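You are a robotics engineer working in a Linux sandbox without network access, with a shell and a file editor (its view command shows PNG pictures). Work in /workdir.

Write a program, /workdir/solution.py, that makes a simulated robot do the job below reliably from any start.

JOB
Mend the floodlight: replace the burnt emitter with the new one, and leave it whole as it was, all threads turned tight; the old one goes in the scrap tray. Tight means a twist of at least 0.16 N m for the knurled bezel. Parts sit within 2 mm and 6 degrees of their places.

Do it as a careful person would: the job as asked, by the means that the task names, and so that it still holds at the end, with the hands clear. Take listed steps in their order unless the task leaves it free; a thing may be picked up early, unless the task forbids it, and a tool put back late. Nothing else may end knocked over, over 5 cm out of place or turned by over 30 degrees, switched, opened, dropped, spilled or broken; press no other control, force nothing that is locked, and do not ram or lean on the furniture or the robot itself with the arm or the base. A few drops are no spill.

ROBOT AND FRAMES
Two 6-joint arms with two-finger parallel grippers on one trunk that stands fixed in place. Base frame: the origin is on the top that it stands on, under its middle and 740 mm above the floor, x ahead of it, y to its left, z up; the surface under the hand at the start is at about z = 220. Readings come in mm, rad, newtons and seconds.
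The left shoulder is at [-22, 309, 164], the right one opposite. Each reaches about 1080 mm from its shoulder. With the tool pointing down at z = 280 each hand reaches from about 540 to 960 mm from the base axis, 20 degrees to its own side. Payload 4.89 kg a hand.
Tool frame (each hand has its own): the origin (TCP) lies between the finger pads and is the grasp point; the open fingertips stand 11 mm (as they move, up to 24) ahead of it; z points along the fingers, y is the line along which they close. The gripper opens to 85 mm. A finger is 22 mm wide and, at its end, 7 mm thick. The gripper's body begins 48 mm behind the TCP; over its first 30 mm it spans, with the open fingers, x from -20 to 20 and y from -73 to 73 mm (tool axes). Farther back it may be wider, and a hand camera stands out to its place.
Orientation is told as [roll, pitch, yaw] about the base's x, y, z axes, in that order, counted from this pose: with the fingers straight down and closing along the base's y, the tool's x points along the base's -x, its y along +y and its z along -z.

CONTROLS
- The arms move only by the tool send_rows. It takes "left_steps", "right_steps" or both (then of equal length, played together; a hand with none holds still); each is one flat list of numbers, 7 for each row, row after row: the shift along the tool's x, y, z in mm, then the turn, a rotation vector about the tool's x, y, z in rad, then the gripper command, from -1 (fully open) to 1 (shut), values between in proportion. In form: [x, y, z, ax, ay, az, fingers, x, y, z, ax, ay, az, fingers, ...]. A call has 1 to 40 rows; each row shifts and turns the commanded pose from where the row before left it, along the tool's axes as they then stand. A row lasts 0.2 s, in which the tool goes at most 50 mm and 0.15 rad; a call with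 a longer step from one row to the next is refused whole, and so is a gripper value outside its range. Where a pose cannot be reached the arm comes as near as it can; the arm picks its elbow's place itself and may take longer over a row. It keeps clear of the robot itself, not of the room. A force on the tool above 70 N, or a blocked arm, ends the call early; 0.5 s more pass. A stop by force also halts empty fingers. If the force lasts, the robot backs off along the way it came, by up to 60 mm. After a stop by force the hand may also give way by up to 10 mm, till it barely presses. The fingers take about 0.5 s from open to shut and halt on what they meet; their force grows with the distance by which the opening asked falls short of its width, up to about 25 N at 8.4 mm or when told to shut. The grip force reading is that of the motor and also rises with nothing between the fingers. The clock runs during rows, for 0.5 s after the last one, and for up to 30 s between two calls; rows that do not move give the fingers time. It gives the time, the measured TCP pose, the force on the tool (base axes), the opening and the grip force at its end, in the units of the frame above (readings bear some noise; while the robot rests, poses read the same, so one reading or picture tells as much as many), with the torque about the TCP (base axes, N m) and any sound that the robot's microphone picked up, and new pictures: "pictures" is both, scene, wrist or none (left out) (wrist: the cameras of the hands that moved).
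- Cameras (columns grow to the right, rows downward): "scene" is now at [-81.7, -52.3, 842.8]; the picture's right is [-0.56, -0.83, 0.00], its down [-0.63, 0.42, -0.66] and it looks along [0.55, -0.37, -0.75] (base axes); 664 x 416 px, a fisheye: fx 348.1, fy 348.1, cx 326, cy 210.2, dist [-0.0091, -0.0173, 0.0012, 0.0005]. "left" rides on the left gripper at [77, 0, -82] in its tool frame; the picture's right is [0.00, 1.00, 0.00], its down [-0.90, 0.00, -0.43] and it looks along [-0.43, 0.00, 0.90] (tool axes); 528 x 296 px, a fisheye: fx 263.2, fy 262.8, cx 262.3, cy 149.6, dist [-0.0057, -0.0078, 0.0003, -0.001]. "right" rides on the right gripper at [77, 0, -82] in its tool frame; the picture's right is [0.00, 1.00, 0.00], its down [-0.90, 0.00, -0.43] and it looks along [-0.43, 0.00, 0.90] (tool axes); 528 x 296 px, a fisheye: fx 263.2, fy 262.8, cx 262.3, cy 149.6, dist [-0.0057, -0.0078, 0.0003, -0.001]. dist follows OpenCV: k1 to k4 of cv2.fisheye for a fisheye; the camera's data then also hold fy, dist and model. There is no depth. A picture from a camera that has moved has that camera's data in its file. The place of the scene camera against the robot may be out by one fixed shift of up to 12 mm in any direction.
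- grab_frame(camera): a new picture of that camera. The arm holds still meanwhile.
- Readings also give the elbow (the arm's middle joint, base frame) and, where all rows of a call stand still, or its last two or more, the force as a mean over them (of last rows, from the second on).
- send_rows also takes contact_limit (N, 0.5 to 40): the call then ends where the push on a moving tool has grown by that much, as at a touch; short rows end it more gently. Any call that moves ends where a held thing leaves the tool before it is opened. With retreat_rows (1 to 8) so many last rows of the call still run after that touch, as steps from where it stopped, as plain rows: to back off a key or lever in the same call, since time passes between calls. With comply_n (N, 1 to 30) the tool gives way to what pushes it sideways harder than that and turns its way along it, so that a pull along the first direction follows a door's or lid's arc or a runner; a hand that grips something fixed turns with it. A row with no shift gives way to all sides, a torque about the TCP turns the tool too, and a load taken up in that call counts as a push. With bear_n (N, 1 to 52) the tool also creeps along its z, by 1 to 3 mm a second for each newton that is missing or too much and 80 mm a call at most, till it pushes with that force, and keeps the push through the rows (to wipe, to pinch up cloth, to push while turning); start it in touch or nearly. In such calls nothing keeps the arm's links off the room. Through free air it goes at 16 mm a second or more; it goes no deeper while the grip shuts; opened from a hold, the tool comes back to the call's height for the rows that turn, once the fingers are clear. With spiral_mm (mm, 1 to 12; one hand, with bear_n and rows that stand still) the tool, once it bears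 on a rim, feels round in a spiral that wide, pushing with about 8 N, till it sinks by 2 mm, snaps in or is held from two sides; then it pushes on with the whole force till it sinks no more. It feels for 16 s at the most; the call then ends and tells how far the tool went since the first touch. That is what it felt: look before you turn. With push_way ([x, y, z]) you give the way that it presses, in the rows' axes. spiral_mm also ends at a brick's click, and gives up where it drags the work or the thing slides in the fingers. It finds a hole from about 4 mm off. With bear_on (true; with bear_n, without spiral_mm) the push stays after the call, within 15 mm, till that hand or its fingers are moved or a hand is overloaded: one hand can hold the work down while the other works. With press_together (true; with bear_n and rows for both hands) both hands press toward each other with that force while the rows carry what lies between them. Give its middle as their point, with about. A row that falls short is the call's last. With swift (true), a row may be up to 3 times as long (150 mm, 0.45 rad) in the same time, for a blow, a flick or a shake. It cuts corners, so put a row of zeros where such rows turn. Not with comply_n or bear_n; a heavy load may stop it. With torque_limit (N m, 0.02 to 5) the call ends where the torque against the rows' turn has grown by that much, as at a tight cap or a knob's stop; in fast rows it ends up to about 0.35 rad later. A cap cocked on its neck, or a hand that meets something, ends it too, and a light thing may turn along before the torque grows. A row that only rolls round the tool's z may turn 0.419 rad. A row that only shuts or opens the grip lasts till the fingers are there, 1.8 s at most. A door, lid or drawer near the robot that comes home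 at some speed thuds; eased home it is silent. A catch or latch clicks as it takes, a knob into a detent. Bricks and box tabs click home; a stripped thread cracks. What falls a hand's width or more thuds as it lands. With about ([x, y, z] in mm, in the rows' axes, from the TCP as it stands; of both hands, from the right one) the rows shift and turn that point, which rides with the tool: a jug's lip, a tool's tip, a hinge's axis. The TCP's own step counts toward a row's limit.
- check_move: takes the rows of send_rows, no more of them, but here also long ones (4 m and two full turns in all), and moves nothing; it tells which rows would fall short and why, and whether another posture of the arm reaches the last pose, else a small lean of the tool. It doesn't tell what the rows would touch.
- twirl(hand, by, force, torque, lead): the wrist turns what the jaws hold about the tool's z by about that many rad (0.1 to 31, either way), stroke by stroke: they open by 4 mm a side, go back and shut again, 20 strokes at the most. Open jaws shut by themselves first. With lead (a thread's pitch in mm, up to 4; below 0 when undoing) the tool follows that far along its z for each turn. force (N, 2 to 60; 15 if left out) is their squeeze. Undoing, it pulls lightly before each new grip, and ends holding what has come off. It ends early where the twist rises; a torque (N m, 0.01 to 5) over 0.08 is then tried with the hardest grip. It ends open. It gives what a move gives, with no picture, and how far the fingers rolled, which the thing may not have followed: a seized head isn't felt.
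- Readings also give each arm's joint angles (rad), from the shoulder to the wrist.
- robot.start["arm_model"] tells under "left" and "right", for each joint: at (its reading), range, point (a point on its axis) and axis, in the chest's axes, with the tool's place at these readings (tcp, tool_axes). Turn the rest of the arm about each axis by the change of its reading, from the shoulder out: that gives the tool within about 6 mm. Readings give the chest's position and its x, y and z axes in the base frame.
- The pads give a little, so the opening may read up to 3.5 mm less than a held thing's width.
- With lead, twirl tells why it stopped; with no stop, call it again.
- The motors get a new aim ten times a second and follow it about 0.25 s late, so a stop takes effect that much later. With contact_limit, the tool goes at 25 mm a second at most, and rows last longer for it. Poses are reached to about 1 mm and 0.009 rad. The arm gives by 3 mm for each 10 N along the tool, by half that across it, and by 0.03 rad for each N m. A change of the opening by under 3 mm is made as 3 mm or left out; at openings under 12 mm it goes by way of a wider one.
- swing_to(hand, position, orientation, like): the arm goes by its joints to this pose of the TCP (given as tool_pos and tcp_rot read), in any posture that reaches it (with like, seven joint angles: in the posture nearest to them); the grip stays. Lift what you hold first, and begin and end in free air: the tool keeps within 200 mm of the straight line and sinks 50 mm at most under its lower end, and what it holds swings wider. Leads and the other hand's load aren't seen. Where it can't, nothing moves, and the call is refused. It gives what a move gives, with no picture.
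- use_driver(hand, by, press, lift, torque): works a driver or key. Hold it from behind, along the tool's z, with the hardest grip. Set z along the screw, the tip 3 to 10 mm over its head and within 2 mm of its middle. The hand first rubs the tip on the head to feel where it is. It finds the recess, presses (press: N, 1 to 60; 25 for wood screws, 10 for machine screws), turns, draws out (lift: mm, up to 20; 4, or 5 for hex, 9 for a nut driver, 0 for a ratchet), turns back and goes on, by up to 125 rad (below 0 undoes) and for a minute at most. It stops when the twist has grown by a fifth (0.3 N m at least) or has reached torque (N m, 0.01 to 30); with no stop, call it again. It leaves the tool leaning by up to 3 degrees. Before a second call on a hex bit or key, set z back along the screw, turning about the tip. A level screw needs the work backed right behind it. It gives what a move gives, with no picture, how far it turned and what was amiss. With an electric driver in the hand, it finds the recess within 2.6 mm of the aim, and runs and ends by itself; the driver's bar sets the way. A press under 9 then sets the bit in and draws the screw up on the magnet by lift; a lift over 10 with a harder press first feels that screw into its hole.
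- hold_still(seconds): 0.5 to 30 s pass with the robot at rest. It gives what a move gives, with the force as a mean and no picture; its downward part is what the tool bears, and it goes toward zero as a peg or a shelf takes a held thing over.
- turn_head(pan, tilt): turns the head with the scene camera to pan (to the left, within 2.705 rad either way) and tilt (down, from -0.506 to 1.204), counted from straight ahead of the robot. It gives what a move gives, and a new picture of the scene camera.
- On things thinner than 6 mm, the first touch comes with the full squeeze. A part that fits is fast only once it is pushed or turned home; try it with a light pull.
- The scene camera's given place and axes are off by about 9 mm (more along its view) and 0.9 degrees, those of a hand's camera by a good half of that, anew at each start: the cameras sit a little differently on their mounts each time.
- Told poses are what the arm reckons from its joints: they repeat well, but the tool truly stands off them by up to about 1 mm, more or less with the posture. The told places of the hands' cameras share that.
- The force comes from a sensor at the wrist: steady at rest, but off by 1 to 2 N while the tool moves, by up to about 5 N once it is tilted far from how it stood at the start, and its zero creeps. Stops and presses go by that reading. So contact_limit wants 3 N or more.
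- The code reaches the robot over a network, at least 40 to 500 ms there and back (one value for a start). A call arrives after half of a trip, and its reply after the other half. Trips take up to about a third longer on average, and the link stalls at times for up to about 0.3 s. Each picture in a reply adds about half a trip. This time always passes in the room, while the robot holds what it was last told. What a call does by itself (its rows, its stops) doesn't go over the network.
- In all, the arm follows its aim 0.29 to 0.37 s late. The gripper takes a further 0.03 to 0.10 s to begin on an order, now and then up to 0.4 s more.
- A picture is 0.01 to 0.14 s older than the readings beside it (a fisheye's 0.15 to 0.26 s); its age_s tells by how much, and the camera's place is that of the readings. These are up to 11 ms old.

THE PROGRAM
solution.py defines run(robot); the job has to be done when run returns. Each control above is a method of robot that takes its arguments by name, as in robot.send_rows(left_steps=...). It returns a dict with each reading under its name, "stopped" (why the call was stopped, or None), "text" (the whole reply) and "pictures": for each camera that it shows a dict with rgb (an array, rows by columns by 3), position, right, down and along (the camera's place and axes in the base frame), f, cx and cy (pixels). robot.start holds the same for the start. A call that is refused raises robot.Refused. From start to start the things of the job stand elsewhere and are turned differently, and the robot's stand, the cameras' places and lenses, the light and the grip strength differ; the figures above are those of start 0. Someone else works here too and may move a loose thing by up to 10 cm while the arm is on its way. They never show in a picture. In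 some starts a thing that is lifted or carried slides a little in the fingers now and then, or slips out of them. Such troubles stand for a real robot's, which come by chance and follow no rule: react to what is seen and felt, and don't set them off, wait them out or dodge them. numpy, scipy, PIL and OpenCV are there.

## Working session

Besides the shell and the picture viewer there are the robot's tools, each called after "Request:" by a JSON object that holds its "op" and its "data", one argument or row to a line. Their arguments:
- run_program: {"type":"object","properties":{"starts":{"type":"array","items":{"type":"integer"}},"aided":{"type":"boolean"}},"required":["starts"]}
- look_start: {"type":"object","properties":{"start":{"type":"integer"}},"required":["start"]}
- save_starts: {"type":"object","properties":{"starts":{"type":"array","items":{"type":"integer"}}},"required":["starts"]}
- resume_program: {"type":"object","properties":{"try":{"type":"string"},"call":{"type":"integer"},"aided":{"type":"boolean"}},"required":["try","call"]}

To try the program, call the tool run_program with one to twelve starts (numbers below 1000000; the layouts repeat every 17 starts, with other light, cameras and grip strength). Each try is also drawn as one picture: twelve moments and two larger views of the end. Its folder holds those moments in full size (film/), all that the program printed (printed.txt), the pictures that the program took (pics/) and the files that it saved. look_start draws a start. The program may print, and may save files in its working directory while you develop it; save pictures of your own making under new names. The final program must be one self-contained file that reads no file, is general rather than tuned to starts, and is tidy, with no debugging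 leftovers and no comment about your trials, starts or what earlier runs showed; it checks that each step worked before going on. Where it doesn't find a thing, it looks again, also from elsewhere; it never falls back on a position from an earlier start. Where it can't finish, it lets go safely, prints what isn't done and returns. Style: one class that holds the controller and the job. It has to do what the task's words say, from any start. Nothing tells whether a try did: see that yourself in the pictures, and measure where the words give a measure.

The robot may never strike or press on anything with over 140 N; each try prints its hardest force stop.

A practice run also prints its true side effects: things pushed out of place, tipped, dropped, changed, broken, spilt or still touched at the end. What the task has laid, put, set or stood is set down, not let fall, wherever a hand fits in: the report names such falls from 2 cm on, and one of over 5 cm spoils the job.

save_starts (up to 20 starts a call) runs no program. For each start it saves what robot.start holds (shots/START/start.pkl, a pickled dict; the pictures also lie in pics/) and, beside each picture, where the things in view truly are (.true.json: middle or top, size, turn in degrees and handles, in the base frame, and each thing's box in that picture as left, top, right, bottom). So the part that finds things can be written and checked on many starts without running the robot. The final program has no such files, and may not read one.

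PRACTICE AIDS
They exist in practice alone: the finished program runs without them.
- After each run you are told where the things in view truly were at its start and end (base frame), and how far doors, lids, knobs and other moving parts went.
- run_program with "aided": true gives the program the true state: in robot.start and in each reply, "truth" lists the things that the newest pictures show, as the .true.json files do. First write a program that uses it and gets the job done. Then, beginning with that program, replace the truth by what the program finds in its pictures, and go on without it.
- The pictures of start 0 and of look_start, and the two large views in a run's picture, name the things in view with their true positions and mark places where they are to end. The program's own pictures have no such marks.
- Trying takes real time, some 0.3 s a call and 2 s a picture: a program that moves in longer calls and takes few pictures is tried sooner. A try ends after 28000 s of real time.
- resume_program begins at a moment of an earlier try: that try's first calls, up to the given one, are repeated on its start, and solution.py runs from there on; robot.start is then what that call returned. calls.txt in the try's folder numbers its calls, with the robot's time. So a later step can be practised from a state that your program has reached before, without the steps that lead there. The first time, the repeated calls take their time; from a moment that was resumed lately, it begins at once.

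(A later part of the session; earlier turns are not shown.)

View /workdir/v/m0.png

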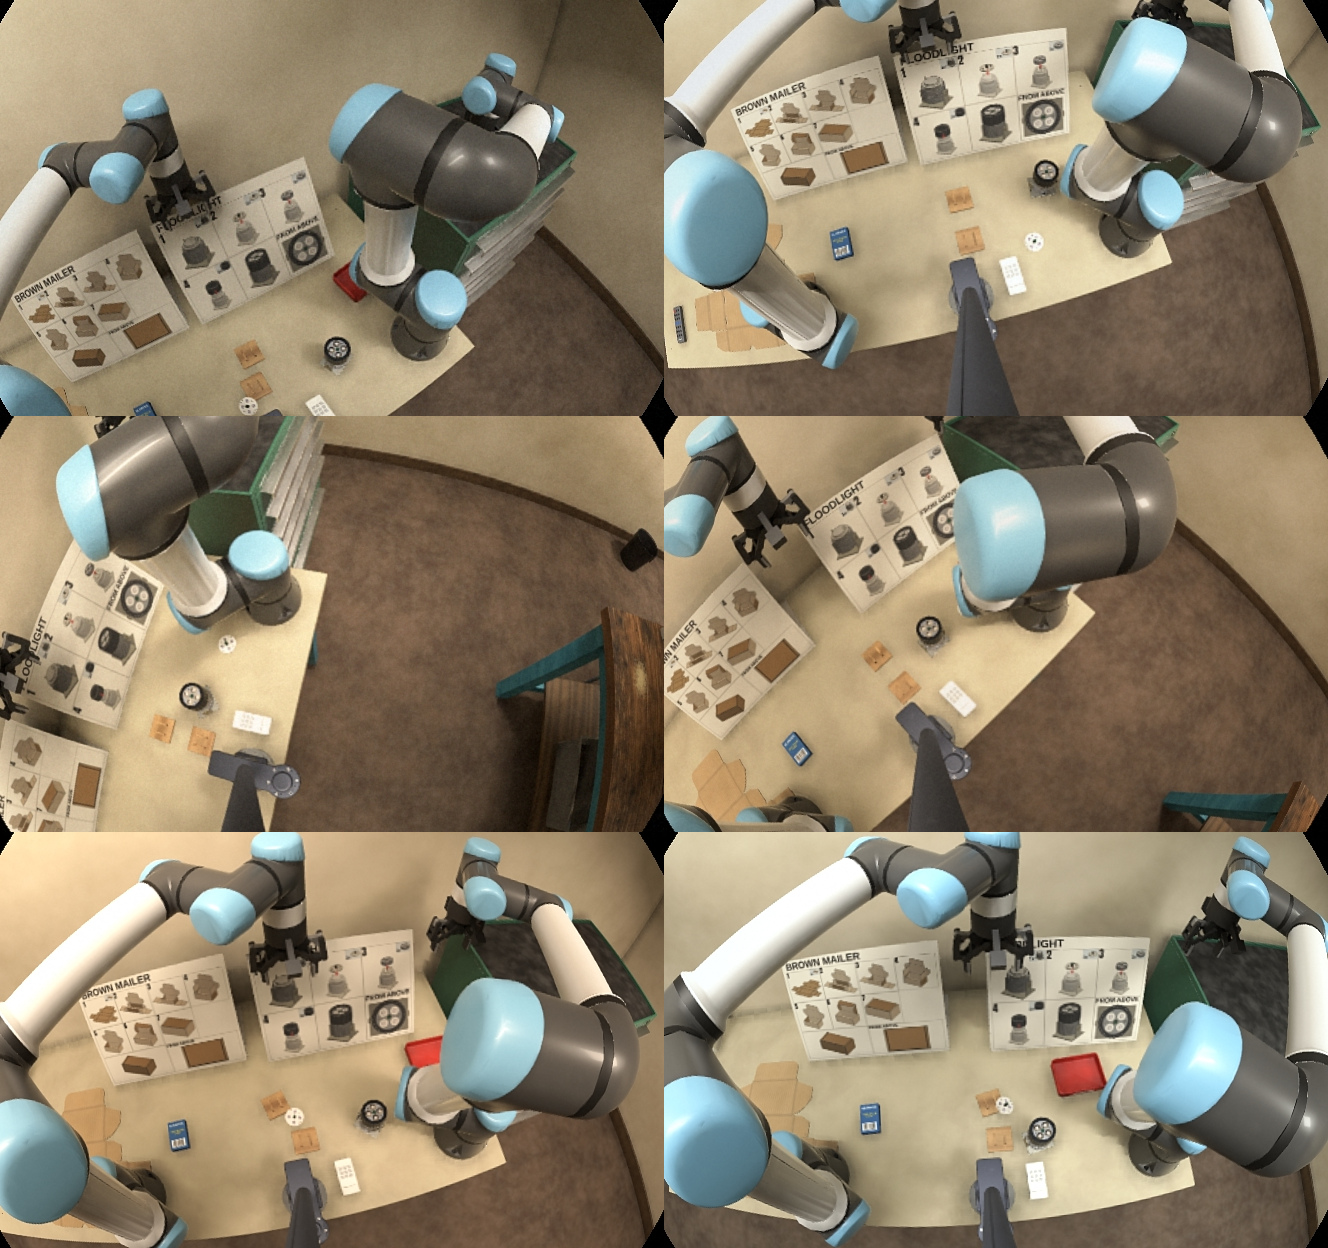

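View /workdir/v/m1.png

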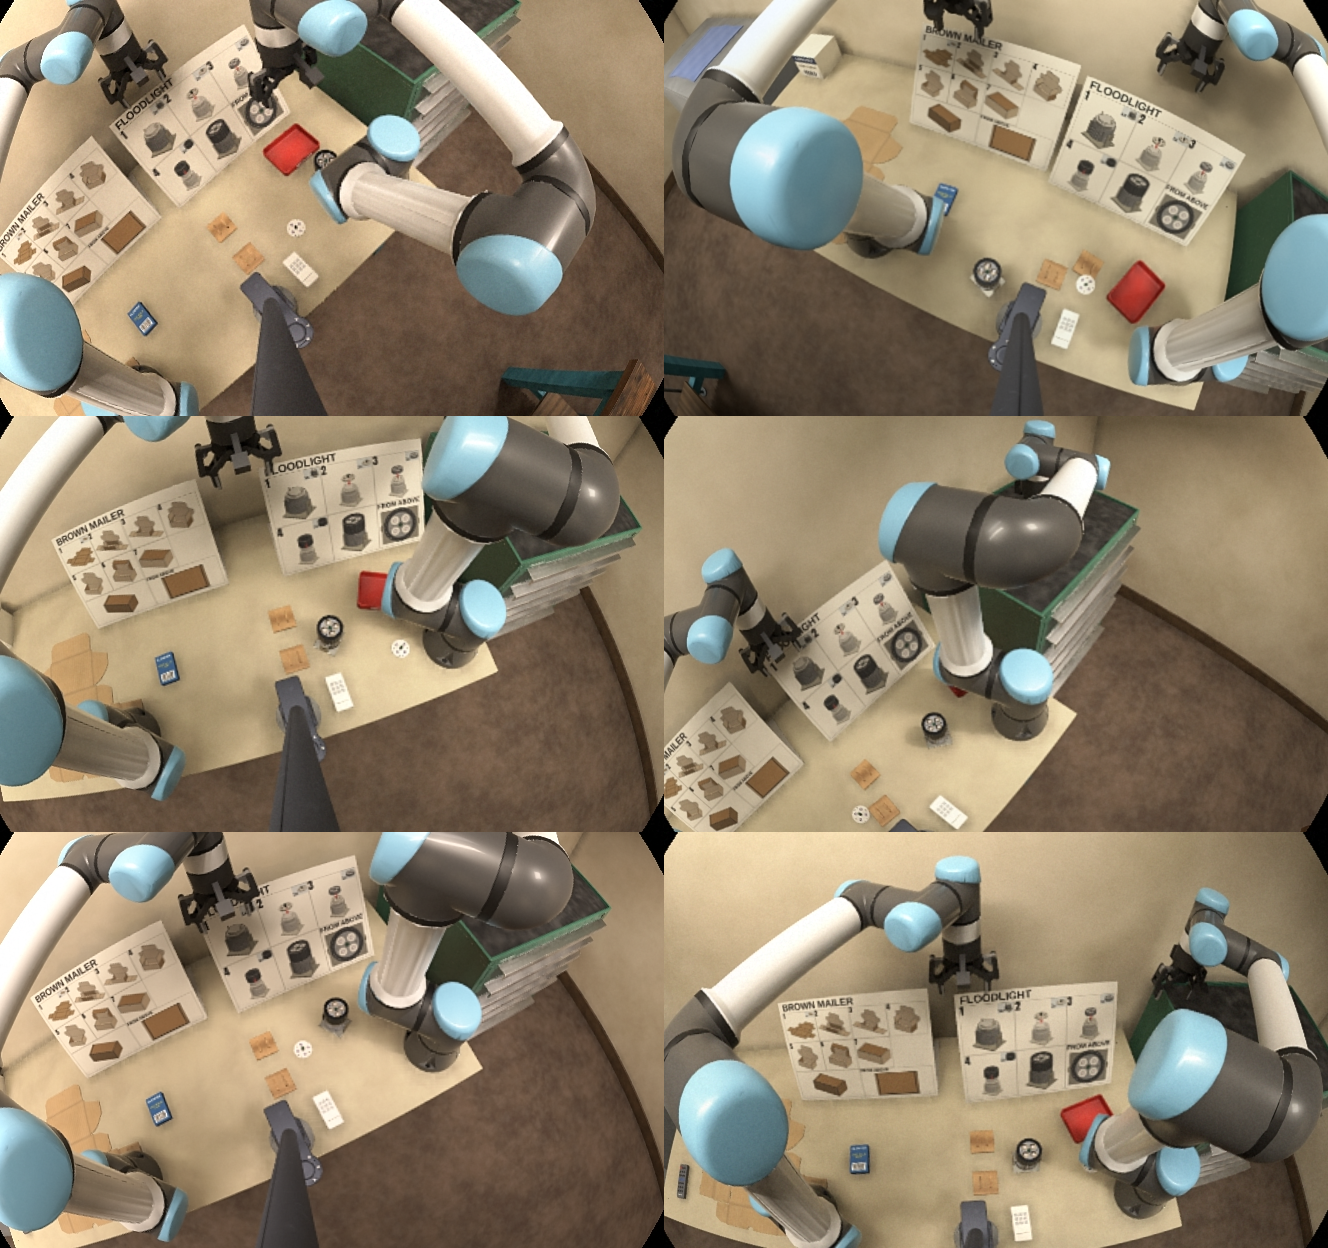

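View /workdir/v/m2.png

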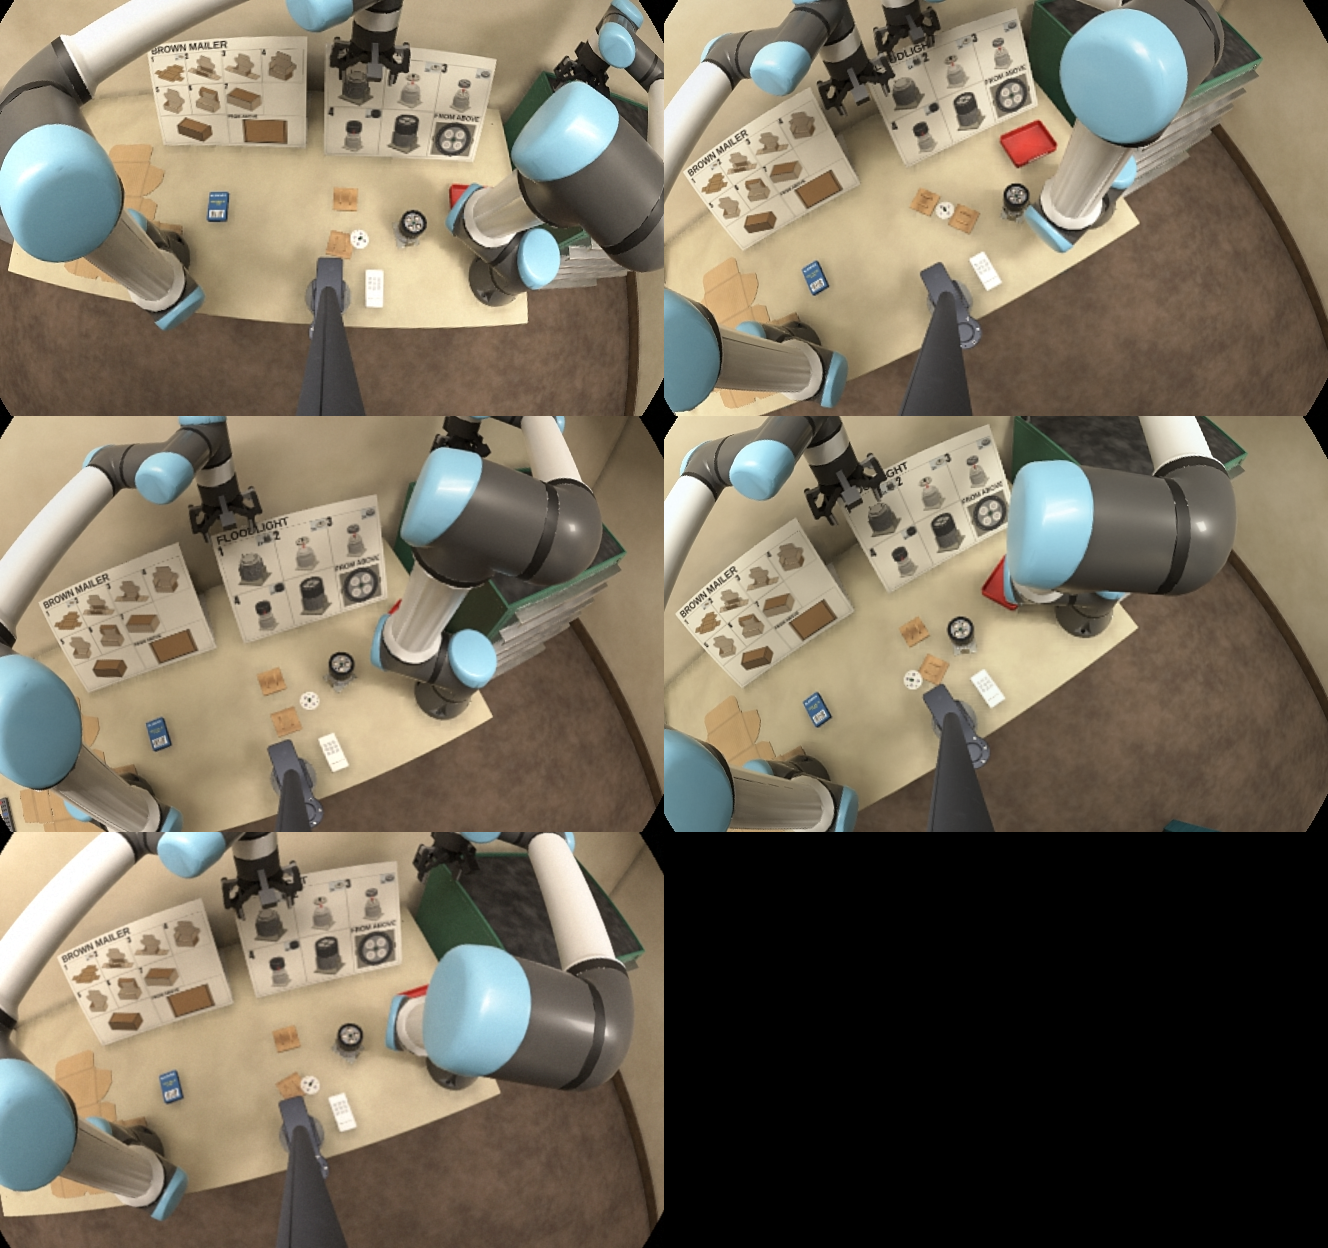

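```bash
cd /workdir; cat > base_dev.py <<'E'
import numpy as np, cv2, pickle
from scipy.spatial.transform import Rotation as Rot
R0=np.diag([-1.,1.,-1.])
def rpy(r,p,y): return Rot.from_euler('xyz',[r,p,y]).as_matrix()@R0
class Dev:
    def __init__(s,robot):
        s.r=robot; s.last=robot.start; s.grip={'left':-1.,'right':-1.}; s.n=0; s.log=[]
    def pose(s,h):
        return np.array(s.last[h+'_tool_pos'],float), rpy(*s.last[h+'_tcp_rot'])
    def show(s,tag,h):
        l=s.last
        print(tag,'t',l.get('clock'),'pos',l[h+'_tool_pos'],'rot',l[h+'_tcp_rot'],'F',l[h+'_force'],'T',l[h+'_wrist_torque'],'w',l[h+'_width'],'g',l[h+'_grip_force'],'q',l[h+'_joint angles'],'stop',l['stopped'])
        extra=[x for x in l['text'].split('\n') if not x.startswith(('left_','right_','chest','head','clock'))]
        if extra: print('    ',extra)
    def rows(s,h,p,R,step=40,ang=0.13,g=None):
        p0,Ra=s.pose(h)
        if R is None: R=Ra
        g=s.grip[h] if g is None else g
        rv=Rot.from_matrix(Ra.T@R).as_rotvec()
        n=int(max(1,np.ceil(np.linalg.norm(p-p0)/step),np.ceil(np.linalg.norm(rv)/ang)))
        out=[];Rc=Ra
        for i in range(n):
            out.append(list(Rc.T@((p-p0)/n))+list(rv/n)+[g]); Rc=Rc@Rot.from_rotvec(rv/n).as_matrix()
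        return out
    def go(s,h,p,R=None,step=40,ang=0.13,tag='go',**kw):
        rows=s.rows(h,np.array(p,float),R,step,ang)
        for i in range(0,len(rows),40):
            s.last=s.r.send_rows(**{h+'_steps':[float(x) for r in rows[i:i+40] for x in r]},**kw)
            if s.last['stopped']: break
        s.show(tag,h); return s.last
    def send(s,h,rows,tag='rows',**kw):
        s.last=s.r.send_rows(**{h+'_steps':[float(x) for r in rows for x in r]},**kw); s.show(tag,h); return s.last
    def fingers(s,h,g,n=1):
        s.grip[h]=g
        return s.send(h,[[0,0,0,0,0,0,g]]*n,tag='grip')
    def width(s,h,w,n=1): return s.fingers(h,1-2*w/85,n)
    def pic(s,c,name):
        r=s.r.grab_frame(camera=c); p=r['pictures'][c]
        pickle.dump({k:v for k,v in r.items()},open(f'{name}.pkl','wb'))
        cv2.imwrite(f'{name}.png',p['rgb'][...,::-1])
        return p
    def look(s,h,target,dist,R,name):
        cam=R@np.array([77,0,-82.]); al=R@np.array([-.43,0,.903])
        p=np.array(target)-al*dist-cam
        s.go(h,p,R,tag=name); return s.pic(h,name)
E
cat base_dev.py > solution.py; cat >> solution.py <<'E'
def run(robot):
    d=Dev(robot); h='left'
    d.go(h,[330,-30,340])
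    R=rpy(0,-0.5,0)
    for i,(y,z) in enumerate([(-30,180),(-163,180),(-290,180),(-290,70),(-163,70),(-30,70)]):
        x=465+(z-133)*193/265
        d.look(h,[x,y,z],165,R if z>100 else rpy(0,-0.35,0),f'leaf{i}')
    d.go(h,[280,-100,250],rpy(0,0,0))
    d.look(h,[232,-243,85],150,rpy(0,0,-1.57),'fl0')
    d.look(h,[232,-243,50],200,rpy(0,-0.6,-1.57),'fl1')
    d.go(h,[200,-150,200],rpy(0,0,-1.57))
    d.look(h,[95,-179,8],140,rpy(0,0,-1.57),'em0')
    d.go(h,[200,-150,200],rpy(0,0,-1.57))
    d.look(h,[190,-30,8],200,rpy(0,0,-1.57),'bl0')
E
```

```text
(no output)
```

Request:
{"op": "run_program", "data": {
  "starts": [1],
  "aided": true
}}

```text
start 1: the program ran to its end; ended at 25 s after 24 calls; force stops 0; side effects: none; picture: runs/003_start1/film.png
truly, at the start (base frame, mm): floodlight housing middle [232.0, -243.0, 39.0], turned -96.0 degrees; emitter middle [95.0, -179.0, 8.0], turned -178.0 degrees; lens plate middle [232.0, -243.0, 78.0], turned -96.0 degrees; knurled bezel middle [232.0, -243.0, 72.0], turned -96.0 degrees; burnt emitter middle [232.0, -243.0, 77.0], turned -96.0 degrees; flood scrap top [220.0, -392.0, 4.0], turned -83.0 degrees; leaflet middle [465.0, -163.0, 133.0], turned -90.0 degrees; ribbed block middle [248.0, -30.0, 8.0], turned -90.0 degrees; leaflet middle [487.0, 290.0, 133.0], turned -90.0 degrees; scrap tray middle [220.0, -392.0, 14.0], turned -83.0 degrees; top tool cabinet drawer middle [251.0, -900.0, 132.0], slid to 0.0 (shut 0.0, open 375.0); ribbed block middle [138.0, -30.0, 8.0], turned -90.0 degrees
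truly, at the end (base frame, mm): floodlight housing middle [232.0, -243.0, 39.0], turned -96.0 degrees; emitter middle [95.0, -179.0, 8.0], turned -178.0 degrees; lens plate middle [232.0, -243.0, 78.0], turned -96.0 degrees; knurled bezel middle [232.0, -243.0, 72.0], turned -96.0 degrees; burnt emitter middle [232.0, -243.0, 77.0], turned -96.0 degrees; flood scrap top [220.0, -392.0, 4.0], turned -83.0 degrees; ribbed block middle [138.0, -30.0, 8.0], turned -90.0 degrees; ribbed block middle [248.0, -30.0, 8.0], turned -90.0 degrees; white keypad middle [28.0, -105.0, 8.0], turned -89.0 degrees; leaflet middle [465.0, -163.0, 133.0], turned -90.0 degrees; blue balun carton middle [208.0, 290.0, 8.0], turned -86.0 degrees; scrap tray middle [220.0, -392.0, 14.0], turned -83.0 degrees; top tool cabinet drawer middle [251.0, -900.0, 132.0], slid to 0.0 (shut 0.0, open 375.0); leaflet middle [487.0, 290.0, 133.0], turned -90.0 degrees
truly, parts that move: top tool cabinet drawer slides from 0 (shut) to 375 (open) mm: 0 at the start, 0 to 0 on the way, 0 at the end
.5, 134.9] rot [-0.002, -0.347, 0.0] F [1.0, -0.2, 0.5] T [0.03, 0.14, 0.02] w 85.1 g 0.1 q [0.939, 0.463, 0.0, 1.653, 2.328, 1.848, 0.909] stop None
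     ["left joints allow a turn about the tool's z of: [3.84, -2.094]"]
leaf5 t 11.9 pos [401.6, -30.3, 135.0] rot [-0.002, -0.347, 0.0] F [0.7, -0.1, 0.8] T [0.01, 0.12, 0.02] w 85.1 g 0.1 q [0.787, 0.225, 0.0, 2.005, 2.484, 1.813, 0.756] stop None
     ["left joints allow a turn about the tool's z of: [3.665, -2.269]"]
go t 13.9 pos [280.2, -100.7, 250.0] rot [0.002, -0.005, -0.002] F [0.2, -0.2, 0.3] T [0.03, 0.04, -0.01] w 85.1 g 0.1 q [0.934, 0.161, 0.0, 1.646, 1.808, 1.578, 0.932] stop None
     ["left joints allow a turn about the tool's z of: [3.84, -2.094]"]
fl0 t 16.2 pos [252.0, -189.8, 184.8] rot [0.002, 0.002, -0.904] F [-0.4, 0.3, 0.4] T [-0.05, -0.06, 0.0] w 85.1 g 0.0 q [1.054, 0.377, 0.0, 1.538, 1.913, 1.573, 0.15] stop None
     ['left hand out of reach, approached as far as the arm can: row 8 (row 8: the arm would meet the other arm; short by 8.0 mm and 0.052 rad)', "left joints allow a turn about the tool's z of: [3.142, -2.793]"]
fl1 t 18.6 pos [232.2, -179.9, 127.2] rot [0.0, -0.602, -1.569] F [1.7, -1.2, 0.6] T [0.18, 0.19, -0.14] w 85.1 g 0.0 q [0.939, 0.3, 0.0, 2.11, 2.918, 1.23, -0.541] stop None
     ["left joints allow a turn about the tool's z of: [2.443, -3.491]"]
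go t 20.5 pos [199.6, -150.2, 200.1] rot [0.002, -0.004, -1.573] F [-0.1, 0.7, 0.2] T [-0.08, -0.01, 0.0] w 85.1 g 0.0 q [1.1, 0.243, 0.0, 1.679, 1.927, 1.571, -0.473] stop None
     ["left joints allow a turn about the tool's z of: [2.443, -3.491]"]
em0 t 21.6 pos [161.9, -166.9, 145.3] rot [0.0, 0.0, -1.573] F [0.6, -0.1, -0.3] T [0.0, 0.07, 0.0] w 85.1 g 0.0 q [1.173, 0.318, 0.0, 1.731, 2.049, 1.571, -0.4] stop None
     ['left hand out of reach, approached as far as the arm can: row 2 (row 2: the arm would meet the other arm; short by 6.0 mm and 0.0 rad)', "left joints allow a turn about the tool's z of: [0.175, 0.0]"]
go t 23.0 pos [200.2, -149.4, 200.3] rot [-0.002, -0.002, -1.564] F [-0.5, 0.4, -0.4] T [-0.07, -0.08, 0.0] w 85.1 g 0.0 q [1.098, 0.243, 0.0, 1.679, 1.922, 1.569, -0.466] stop None
     ["left joints allow a turn about the tool's z of: [2.443, -3.491]"]
bl0 t 24.5 pos [189.4, -20.8, 107.3] rot [-0.002, 0.005, -1.573] F [-0.1, 0.5, 0.0] T [-0.09, -0.02, 0.01] w 85.1 g 0.1 q [0.99, 0.07, 0.0, 2.155, 2.22, 1.573, -0.583] stop None
     ["left joints allow a turn about the tool's z of: [2.443, -3.491]"]
```

```bash
cd /workdir; ls -R runs/003_start1 | head -70; cat runs/003_start1/calls.txt | head -30
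```

```text
runs/003_start1:
bl0.pkl
bl0.png
calls.txt
em0.pkl
em0.png
film
film.png
fl0.pkl
fl0.png
fl1.pkl
fl1.png
leaf0.pkl
leaf0.png
leaf1.pkl
leaf1.png
leaf2.pkl
leaf2.png
leaf3.pkl
leaf3.png
leaf4.pkl
leaf4.png
leaf5.pkl
leaf5.png
pics
printed.txt
solution.py

runs/003_start1/film:
00_0s.png
01_0s.png
02_5s.png
03_5s.png
04_10s.png
05_10s.png
06_16s.png
07_16s.png
08_22s.png
09_22s.png
10_25s.png
11_25s.png

runs/003_start1/pics:
000_left.json
000_left.png
000_right.json
000_right.png
000_scene.json
000_scene.png
003_left.json
003_left.png
006_left.json
006_left.png
008_left.json
008_left.png
010_left.json
010_left.png
013_left.json
013_left.png
015_left.json
015_left.png
019_left.json
019_left.png
021_left.json
021_left.png
025_left.json
025_left.png
028_left.json
028_left.png
1 1.5 s send_rows
2 3.3 s send_rows
3 3.4 s grab_frame
4 5.0 s send_rows
5 5.1 s grab_frame
6 6.8 s send_rows
7 6.8 s grab_frame
8 8.5 s send_rows
9 8.6 s grab_frame
10 10.2 s send_rows
11 10.3 s grab_frame
12 11.9 s send_rows
13 12.0 s grab_frame
14 13.9 s send_rows
15 16.2 s send_rows
16 16.4 s grab_frame
17 18.6 s send_rows
18 18.7 s grab_frame
19 20.5 s send_rows
20 21.6 s send_rows
21 21.7 s grab_frame
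22 23.0 s send_rows
23 24.5 s send_rows
24 24.6 s grab_frame
```

```bash
cd /workdir; cat > mont.py <<'E'
import sys,cv2,numpy as np
out=sys.argv[1]; cols=int(sys.argv[2]); sc=float(sys.argv[3]); rot=False
fs=sys.argv[4:]
if fs[0]=='-r': rot=True; fs=fs[1:]
ims=[]
for f in fs:
    im=cv2.imread(f)
    if rot: im=im[::-1,::-1].copy()
    im=cv2.resize(im,None,fx=sc,fy=sc,interpolation=cv2.INTER_CUBIC if sc>=1 else cv2.INTER_AREA)
    cv2.putText(im,'/'.join(f.split('/')[-3:])[-40:],(4,14),0,.45,(0,255,255),1)
    ims.append(im)
H=max(i.shape[0] for i in ims);W=max(i.shape[1] for i in ims)
ims=[np.pad(i,((0,H-i.shape[0]),(0,W-i.shape[1]),(0,0))) for i in ims]
while len(ims)%cols: ims.append(ims[0]*0)
cv2.imwrite(out,np.vstack([np.hstack(ims[i:i+cols]) for i in range(0,len(ims),cols)]))
E
r=runs/003_start1; python3 mont.py v/a.png 2 1.6 -r $r/leaf{0,1,2,5,4,3}.png; python3 mont.py v/b.png 2 1.6 -r $r/{fl0,fl1,em0,bl0}.png
```

```text
(no output)
```

View /workdir/v/a.png

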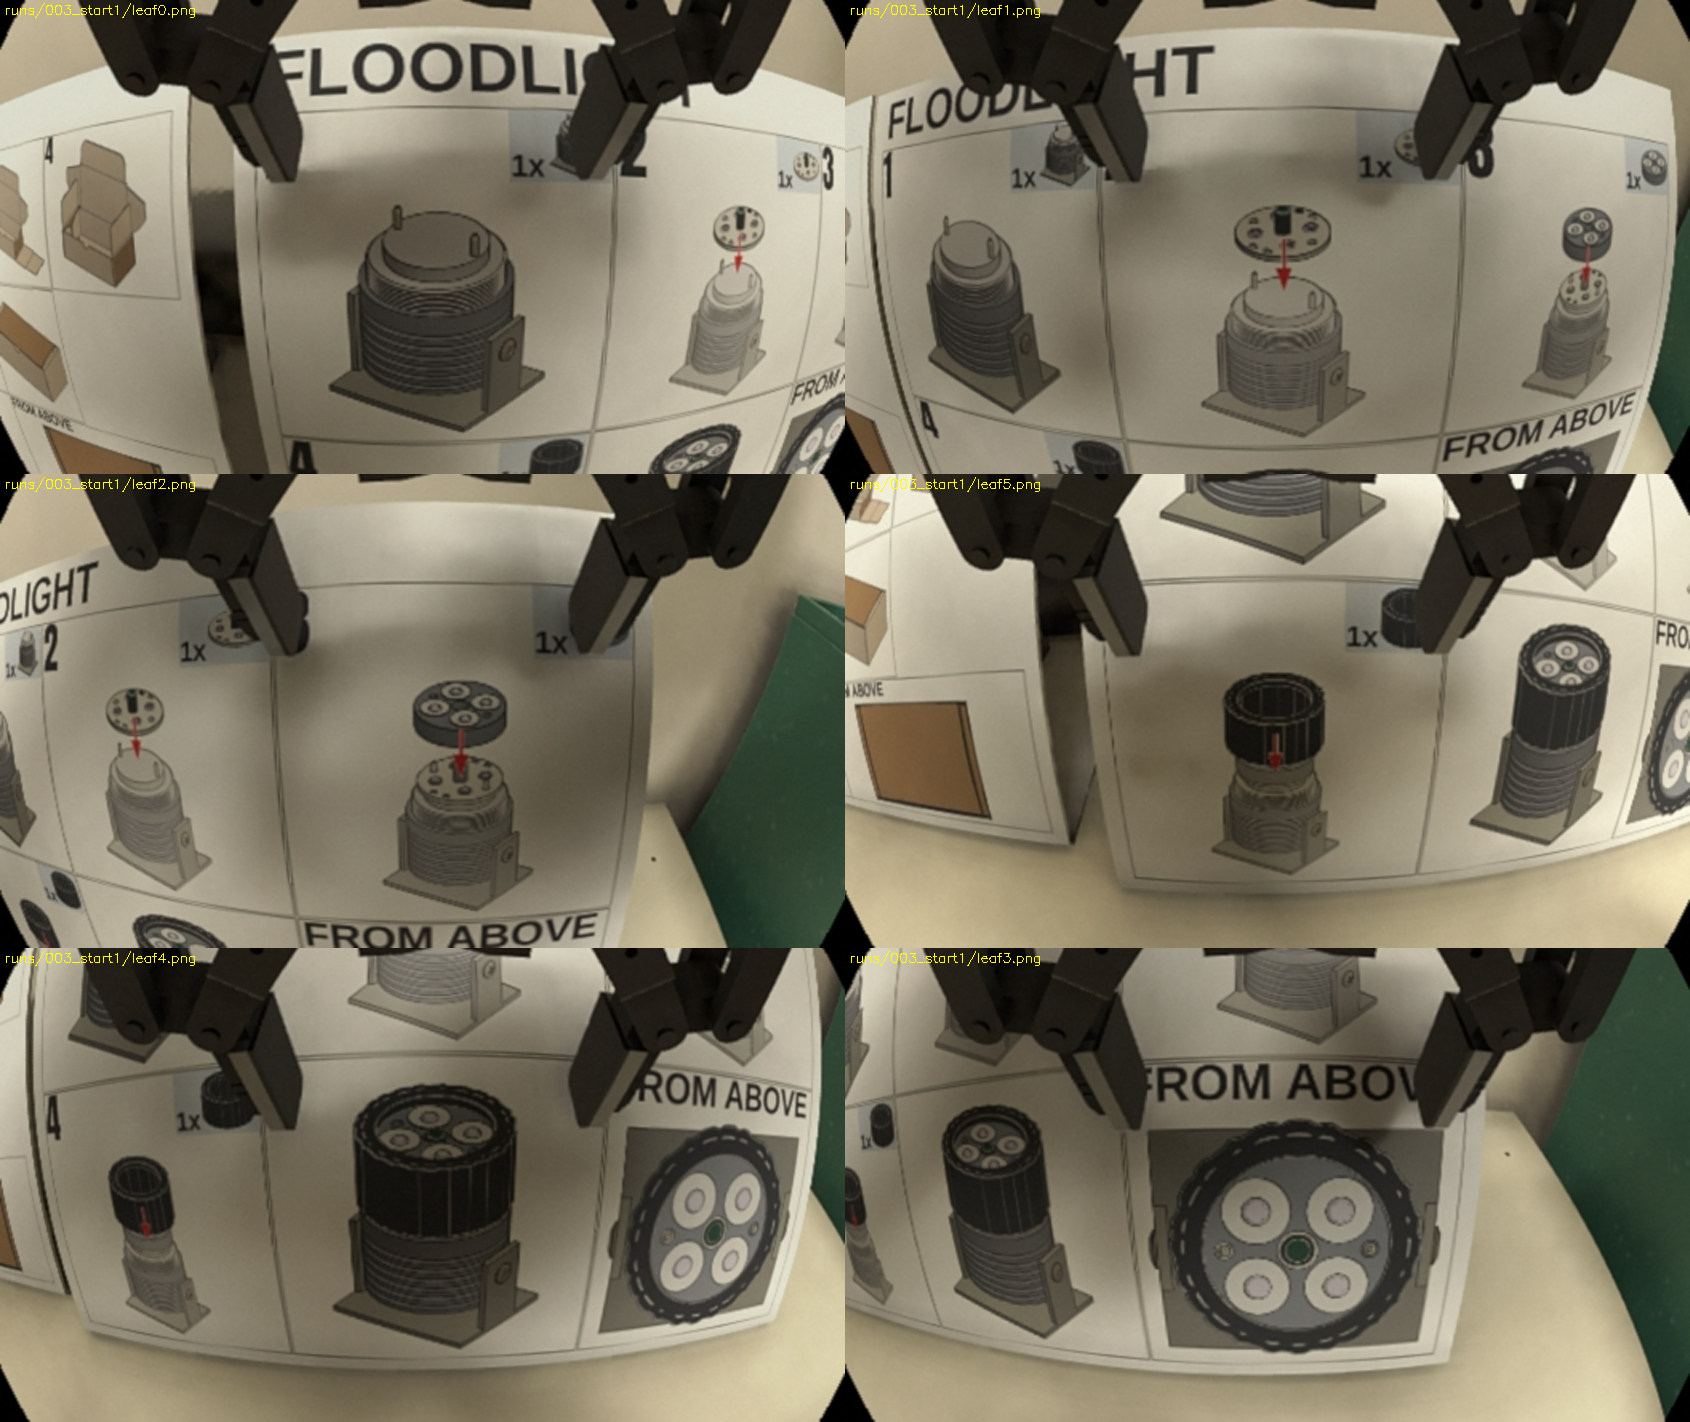

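View /workdir/v/b.png

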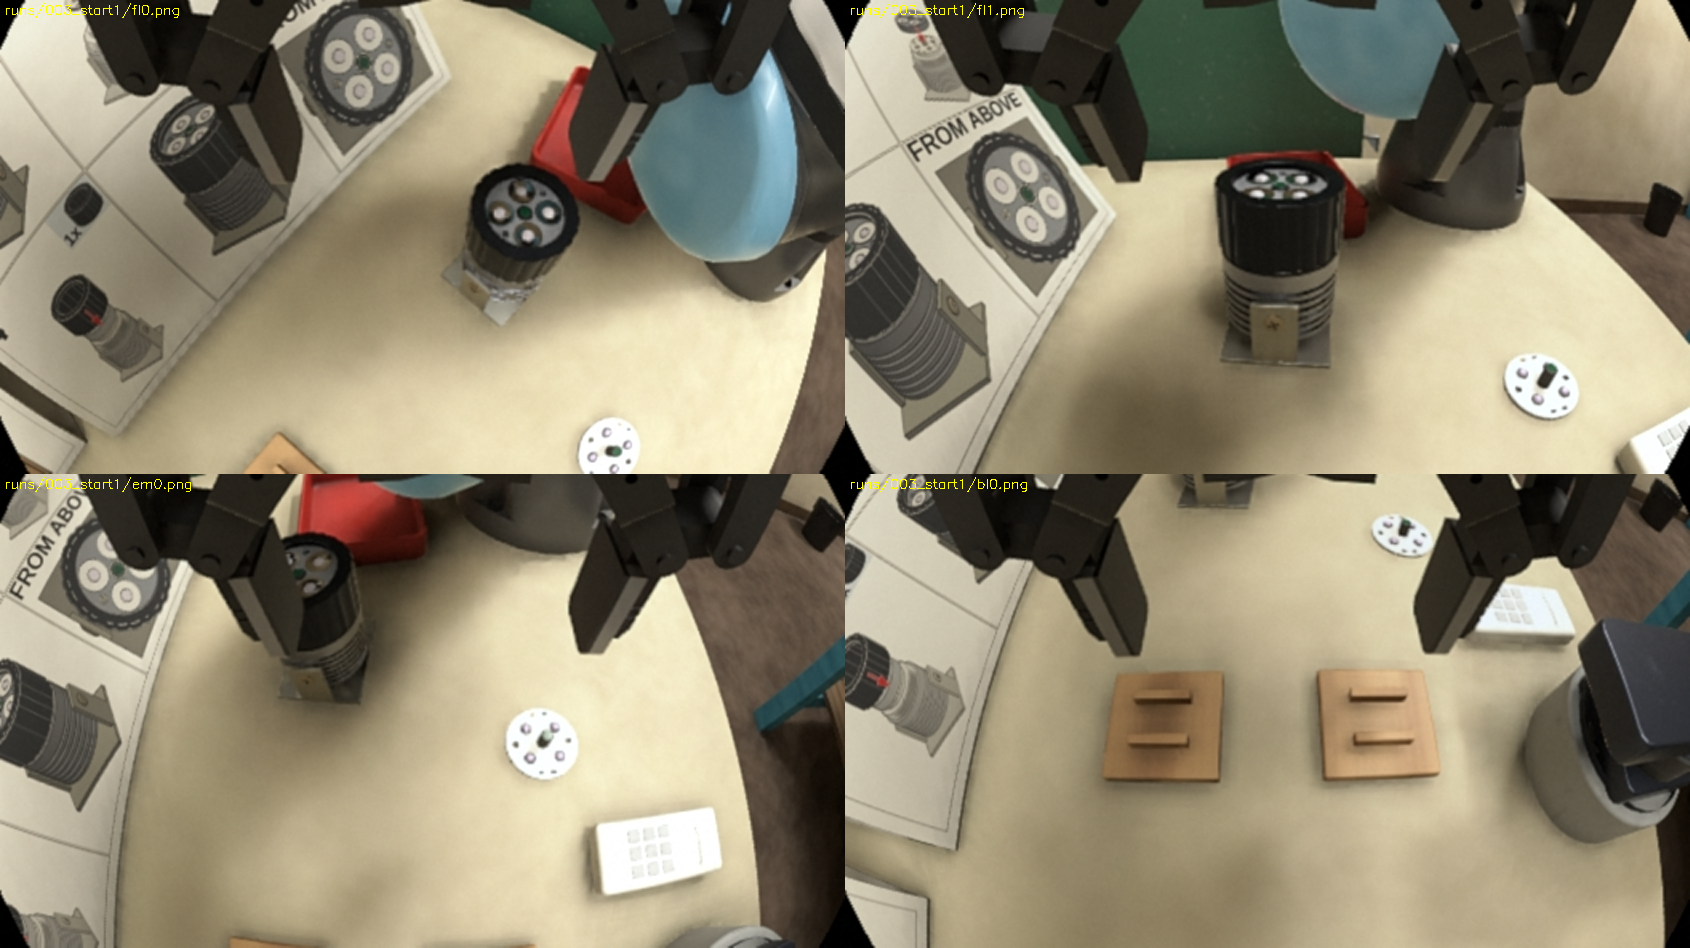

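```bash
cd /workdir; cat >> base_dev.py <<'E'
    def truth(s,cam='scene',names=('floodlight housing','knurled bezel','lens plate','burnt emitter','emitter')):
        r=s.r.grab_frame(camera=cam)
        t=r.get('truth')
        if isinstance(t,dict): t=t.get('things',t)
        out={}
        for x in t:
            if x['name'] in names:
                out[x['name']]=x; print('      T',x['name'],x['centre'],x['yaw'],x['tilt'],x['foot_top_z'])
        return out
E
cat base_dev.py > solution.py; cat >> solution.py <<'E'
def run(robot):
    d=Dev(robot); h='left'
    print(robot.start['truth'])
    P=np.array([186,-135,0.])
    d.go(h,[330,-30,340])
    R=rpy(0,0,-1.2)
    d.go(h,P+[0,0,140],R)
    d.pic(h,'a0')
    d.go(h,P+[0,0,80],R)
    d.pic(h,'a1')
    d.truth(h)
    d.fingers(h,1,1)
    d.truth(h)
    for i in range(5):
        d.send(h,[[0,0,0,0,0,-0.05,1]]*2+[[0,0,0,0,0,0,1]]*2)
        d.truth(h)
    d.pic(h,'a2')
    d.fingers(h,-1,1)
    d.go(h,P+[0,0,140],R)
    d.truth(h)
E
```

```text
(no output)
```

Request:
{"op": "run_program", "data": {
  "starts": [11],
  "aided": true
}}

```text
start 11: the program ran to its end; ended at 24 s after 22 calls; force stops 0; side effects: none; picture: runs/004_start11/film.png
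truly, at the start (base frame, mm): floodlight housing middle [186.0, -135.0, 39.0], turned -92.0 degrees; emitter middle [156.0, -301.0, 8.0], turned 16.0 degrees; lens plate middle [186.0, -135.0, 78.0], turned -92.0 degrees; knurled bezel middle [186.0, -135.0, 72.0], turned -92.0 degrees; burnt emitter middle [186.0, -135.0, 77.0], turned -92.0 degrees; flood scrap top [280.0, -317.0, 4.0], turned -74.0 degrees; leaflet middle [471.0, -198.0, 133.0], turned -87.0 degrees; leaflet middle [487.0, 290.0, 133.0], turned -90.0 degrees; ribbed block middle [248.0, -30.0, 8.0], turned -90.0 degrees; scrap tray middle [280.0, -317.0, 14.0], turned -74.0 degrees
truly, at the end (base frame, mm): floodlight housing middle [186.0, -135.0, 39.0], turned -63.0 degrees; emitter middle [156.0, -301.0, 8.0], turned 16.0 degrees; lens plate middle [185.0, -135.0, 78.0], turned -63.0 degrees; knurled bezel middle [186.0, -135.0, 72.0], turned -63.0 degrees; burnt emitter middle [185.0, -135.0, 77.0], turned -63.0 degrees; flood scrap top [280.0, -317.0, 4.0], turned -74.0 degrees; ribbed block middle [138.0, -30.0, 8.0], turned -90.0 degrees; ribbed block middle [248.0, -30.0, 8.0], turned -90.0 degrees; white keypad middle [28.0, -105.0, 8.0], turned -89.0 degrees; scrap tray middle [280.0, -317.0, 14.0], turned -74.0 degrees; leaflet middle [471.0, -198.0, 133.0], turned -87.0 degrees; blue balun carton middle [208.0, 290.0, 8.0], turned -86.0 degrees
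, -135.0, 80.1] rot [-0.004, 0.0, -0.899] F [0.2, -0.6, 0.3] T [0.05, 0.06, -0.03] w 60.0 g 31.1 q [1.11, 0.346, 0.0, 1.888, 2.236, 1.567, 0.209] stop None
     ["left joints allow a turn about the tool's z of: [3.142, -1.571]"]
      T floodlight housing [186.0, -135.0, 39.0] -75.0 0 [0.0, 78.0]
      T emitter [156.0, -301.0, 8.0] 16.0 0 [0.0, 15.0]
      T lens plate [185.0, -135.0, 78.0] -75.0 0 [72.0, 83.0]
      T knurled bezel [186.0, -135.0, 72.0] -75.0 0 [56.0, 88.0]
      T burnt emitter [185.0, -135.0, 77.0] -75.0 0 [69.0, 84.0]
rows t 17.3 pos [185.8, -135.0, 80.1] rot [-0.002, 0.0, -0.797] F [0.5, -0.3, 0.0] T [0.07, 0.04, -0.05] w 60.0 g 31.8 q [1.11, 0.346, 0.0, 1.888, 2.236, 1.569, 0.311] stop None
     ["left joints allow a turn about the tool's z of: [3.316, -1.571]"]
      T floodlight housing [186.0, -135.0, 39.0] -69.0 0 [0.0, 78.0]
      T emitter [156.0, -301.0, 8.0] 16.0 0 [0.0, 15.0]
      T lens plate [185.0, -135.0, 78.0] -69.0 0 [72.0, 83.0]
      T knurled bezel [186.0, -135.0, 72.0] -69.0 0 [56.0, 88.0]
      T burnt emitter [185.0, -135.0, 77.0] -69.0 0 [69.0, 84.0]
rows t 19.4 pos [185.7, -135.0, 80.1] rot [-0.002, 0.002, -0.7] F [0.2, -0.4, 0.6] T [0.07, 0.05, -0.04] w 60.0 g 31.6 q [1.11, 0.346, 0.0, 1.888, 2.236, 1.567, 0.408] stop None
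     ["left joints allow a turn about the tool's z of: [3.316, -1.396]"]
      T floodlight housing [186.0, -135.0, 39.0] -63.0 0 [0.0, 78.0]
      T emitter [156.0, -301.0, 8.0] 16.0 0 [0.0, 15.0]
      T lens plate [185.0, -135.0, 78.0] -63.0 0 [72.0, 83.0]
      T knurled bezel [186.0, -135.0, 72.0] -63.0 0 [56.0, 88.0]
      T burnt emitter [185.0, -135.0, 77.0] -63.0 0 [69.0, 84.0]
grip t 21.5 pos [185.7, -135.1, 80.0] rot [-0.002, 0.002, -0.7] F [0.4, -0.4, 0.3] T [0.07, 0.07, 0.01] w 84.7 g 0.0 q [1.11, 0.346, 0.0, 1.888, 2.236, 1.567, 0.41] stop None
     ["left joints allow a turn about the tool's z of: [3.316, -1.396]"]
go t 23.2 pos [185.7, -134.9, 139.7] rot [-0.002, -0.002, -1.196] F [0.3, -0.6, -0.4] T [0.11, 0.04, -0.02] w 84.7 g 0.1 q [1.11, 0.265, 0.0, 1.819, 2.086, 1.569, -0.086] stop None
     ["left joints allow a turn about the tool's z of: [2.967, -1.92]"]
      T floodlight housing [186.0, -135.0, 39.0] -63.0 0 [0.0, 78.0]
      T emitter [156.0, -301.0, 8.0] 16.0 0 [0.0, 15.0]
      T lens plate [185.0, -135.0, 78.0] -63.0 0 [72.0, 83.0]
      T knurled bezel [186.0, -135.0, 72.0] -63.0 0 [56.0, 88.0]
      T burnt emitter [185.0, -135.0, 77.0] -63.0 0 [69.0, 84.0]
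```

```bash
cd /workdir; head -c 2500 runs/004_start11/printed.txt; cat base_dev.py > solution.py; cat >> solution.py <<'E'
def run(robot):
    d=Dev(robot); h='left'
    P=np.array([186,-135,0.])
    d.go(h,[330,-30,340])
    R=rpy(0,0,-1.6)
    d.go(h,P+[0,0,140],R)
    d.go(h,P+[0,0,80],R)
    d.fingers(h,1,1)
    d.truth(h)
    d.send(h,[[0,0,0,0,0,0,1]]*6,bear_n=25)
    d.truth(h)
    for i in range(6):
        d.send(h,[[0,0,0,0,0,-0.05,1]]*2+[[0,0,0,0,0,0,1]]*2,bear_n=25)
        d.truth(h,('floodlight housing','knurled bezel'))if 0 else d.truth(h,names=('floodlight housing','knurled bezel'))
    d.pic(h,'a2')
    d.fingers(h,-1,1)
    d.go(h,P+[0,0,140],R)
    d.truth(h)
E
```

```text
[{'name': 'floodlight housing', 'centre': [186.0, -135.0, 39.0], 'size': [66.0, 58.0, 78.0], 'yaw': -92.0, 'tilt': 0, 'foot_top_z': [0.0, 78.0]}, {'name': 'emitter', 'centre': [156.0, -301.0, 8.0], 'size': [46.0, 46.0, 15.0], 'yaw': 16.0, 'tilt': 0, 'foot_top_z': [0.0, 15.0]}, {'name': 'lens plate', 'centre': [186.0, -135.0, 78.0], 'size': [48.0, 48.0, 11.0], 'yaw': -92.0, 'tilt': 0, 'foot_top_z': [72.0, 83.0]}, {'name': 'knurled bezel', 'centre': [186.0, -135.0, 72.0], 'size': [60.0, 60.0, 32.0], 'yaw': -92.0, 'tilt': 0, 'foot_top_z': [56.0, 88.0]}, {'name': 'burnt emitter', 'centre': [186.0, -135.0, 77.0], 'size': [46.0, 46.0, 15.0], 'yaw': -92.0, 'tilt': 0, 'foot_top_z': [69.0, 84.0]}, {'name': 'flood scrap', 'top': [280.0, -317.0, 4.0], 'size': [124.0, 94.0], 'yaw': -74.0}, {'name': 'leaflet', 'centre': [471.0, -198.0, 133.0], 'size': [420.0, 193.0, 265.0], 'yaw': -87.0, 'tilt': 0, 'foot_top_z': [0.0, 265.0]}, {'name': 'leaflet', 'centre': [487.0, 290.0, 133.0], 'size': [420.0, 193.0, 265.0], 'yaw': -90.0, 'tilt': 0, 'foot_top_z': [0.0, 265.0]}, {'name': 'ribbed block', 'centre':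 [248.0, -30.0, 8.0], 'size': [60.0, 60.0, 16.0], 'yaw': -90.0, 'tilt': 0, 'foot_top_z': [0.0, 16.0]}, {'name': 'scrap tray', 'centre': [280.0, -317.0, 14.0], 'size': [130.0, 100.0, 28.0], 'yaw': -74.0, 'tilt': 0, 'foot_top_z': [0.0, 28.0]}]
go t 1.6 pos [329.7, -30.0, 339.7] rot [0.0, -0.002, -0.002] F [0.4, -0.1, -0.4] T [0.04, 0.08, 0.0] w 85.2 g 0.1 q [0.773, 0.035, 0.0, 1.553, 1.59, 1.573, 0.771] stop None
     ["left joints allow a turn about the tool's z of: [3.84, -2.269]"]
go t 4.5 pos [185.7, -134.9, 140.7] rot [0.0, -0.004, -1.202] F [0.6, -0.6, 0.3] T [0.1, 0.1, 0.01] w 85.2 g 0.0 q [1.11, 0.264, 0.0, 1.82, 2.086, 1.569, -0.093] stop None
     ["left joints allow a turn about the tool's z of: [2.967, -1.92]"]
go t 6.2 pos [185.9, -134.9, 79.6] rot [-0.001, 0.002, -1.201] F [-0.1, -0.4, -0.2] T [0.06, 0.0, 0.03] w 85.2 g 0.1 q [1.108, 0.347, 0.0, 1.888, 2.232, 1.569, -0.091] stop None
     ["left joints allow a turn about the tool's z of: [2.967, -1.92]"]
      T floodlight housing [186.0, -135.0, 39.0] -92.0 0 [0.0, 78.0]
      T emitter [156.0, -301.0, 8.0] 16.0 0 [0.0, 15.0]
      T lens plate [186.0, -135.0, 78.0] -92.0 0 [72.0, 83.0]
      T knurled bezel [186.0, -135.0, 72.0] -92.0 0 [56.0, 88.0]
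      T burnt emitter [186.0, -135.0, 77.0] -92.0 0 [69.0, 84.0]
grip t 8.9 pos [185.9, -134.9, 80.1] rot [-0.003, 0.0, -1.201] F [-0.2, -0.2, 0.1] T [0.01, -0.03, 0.0
```

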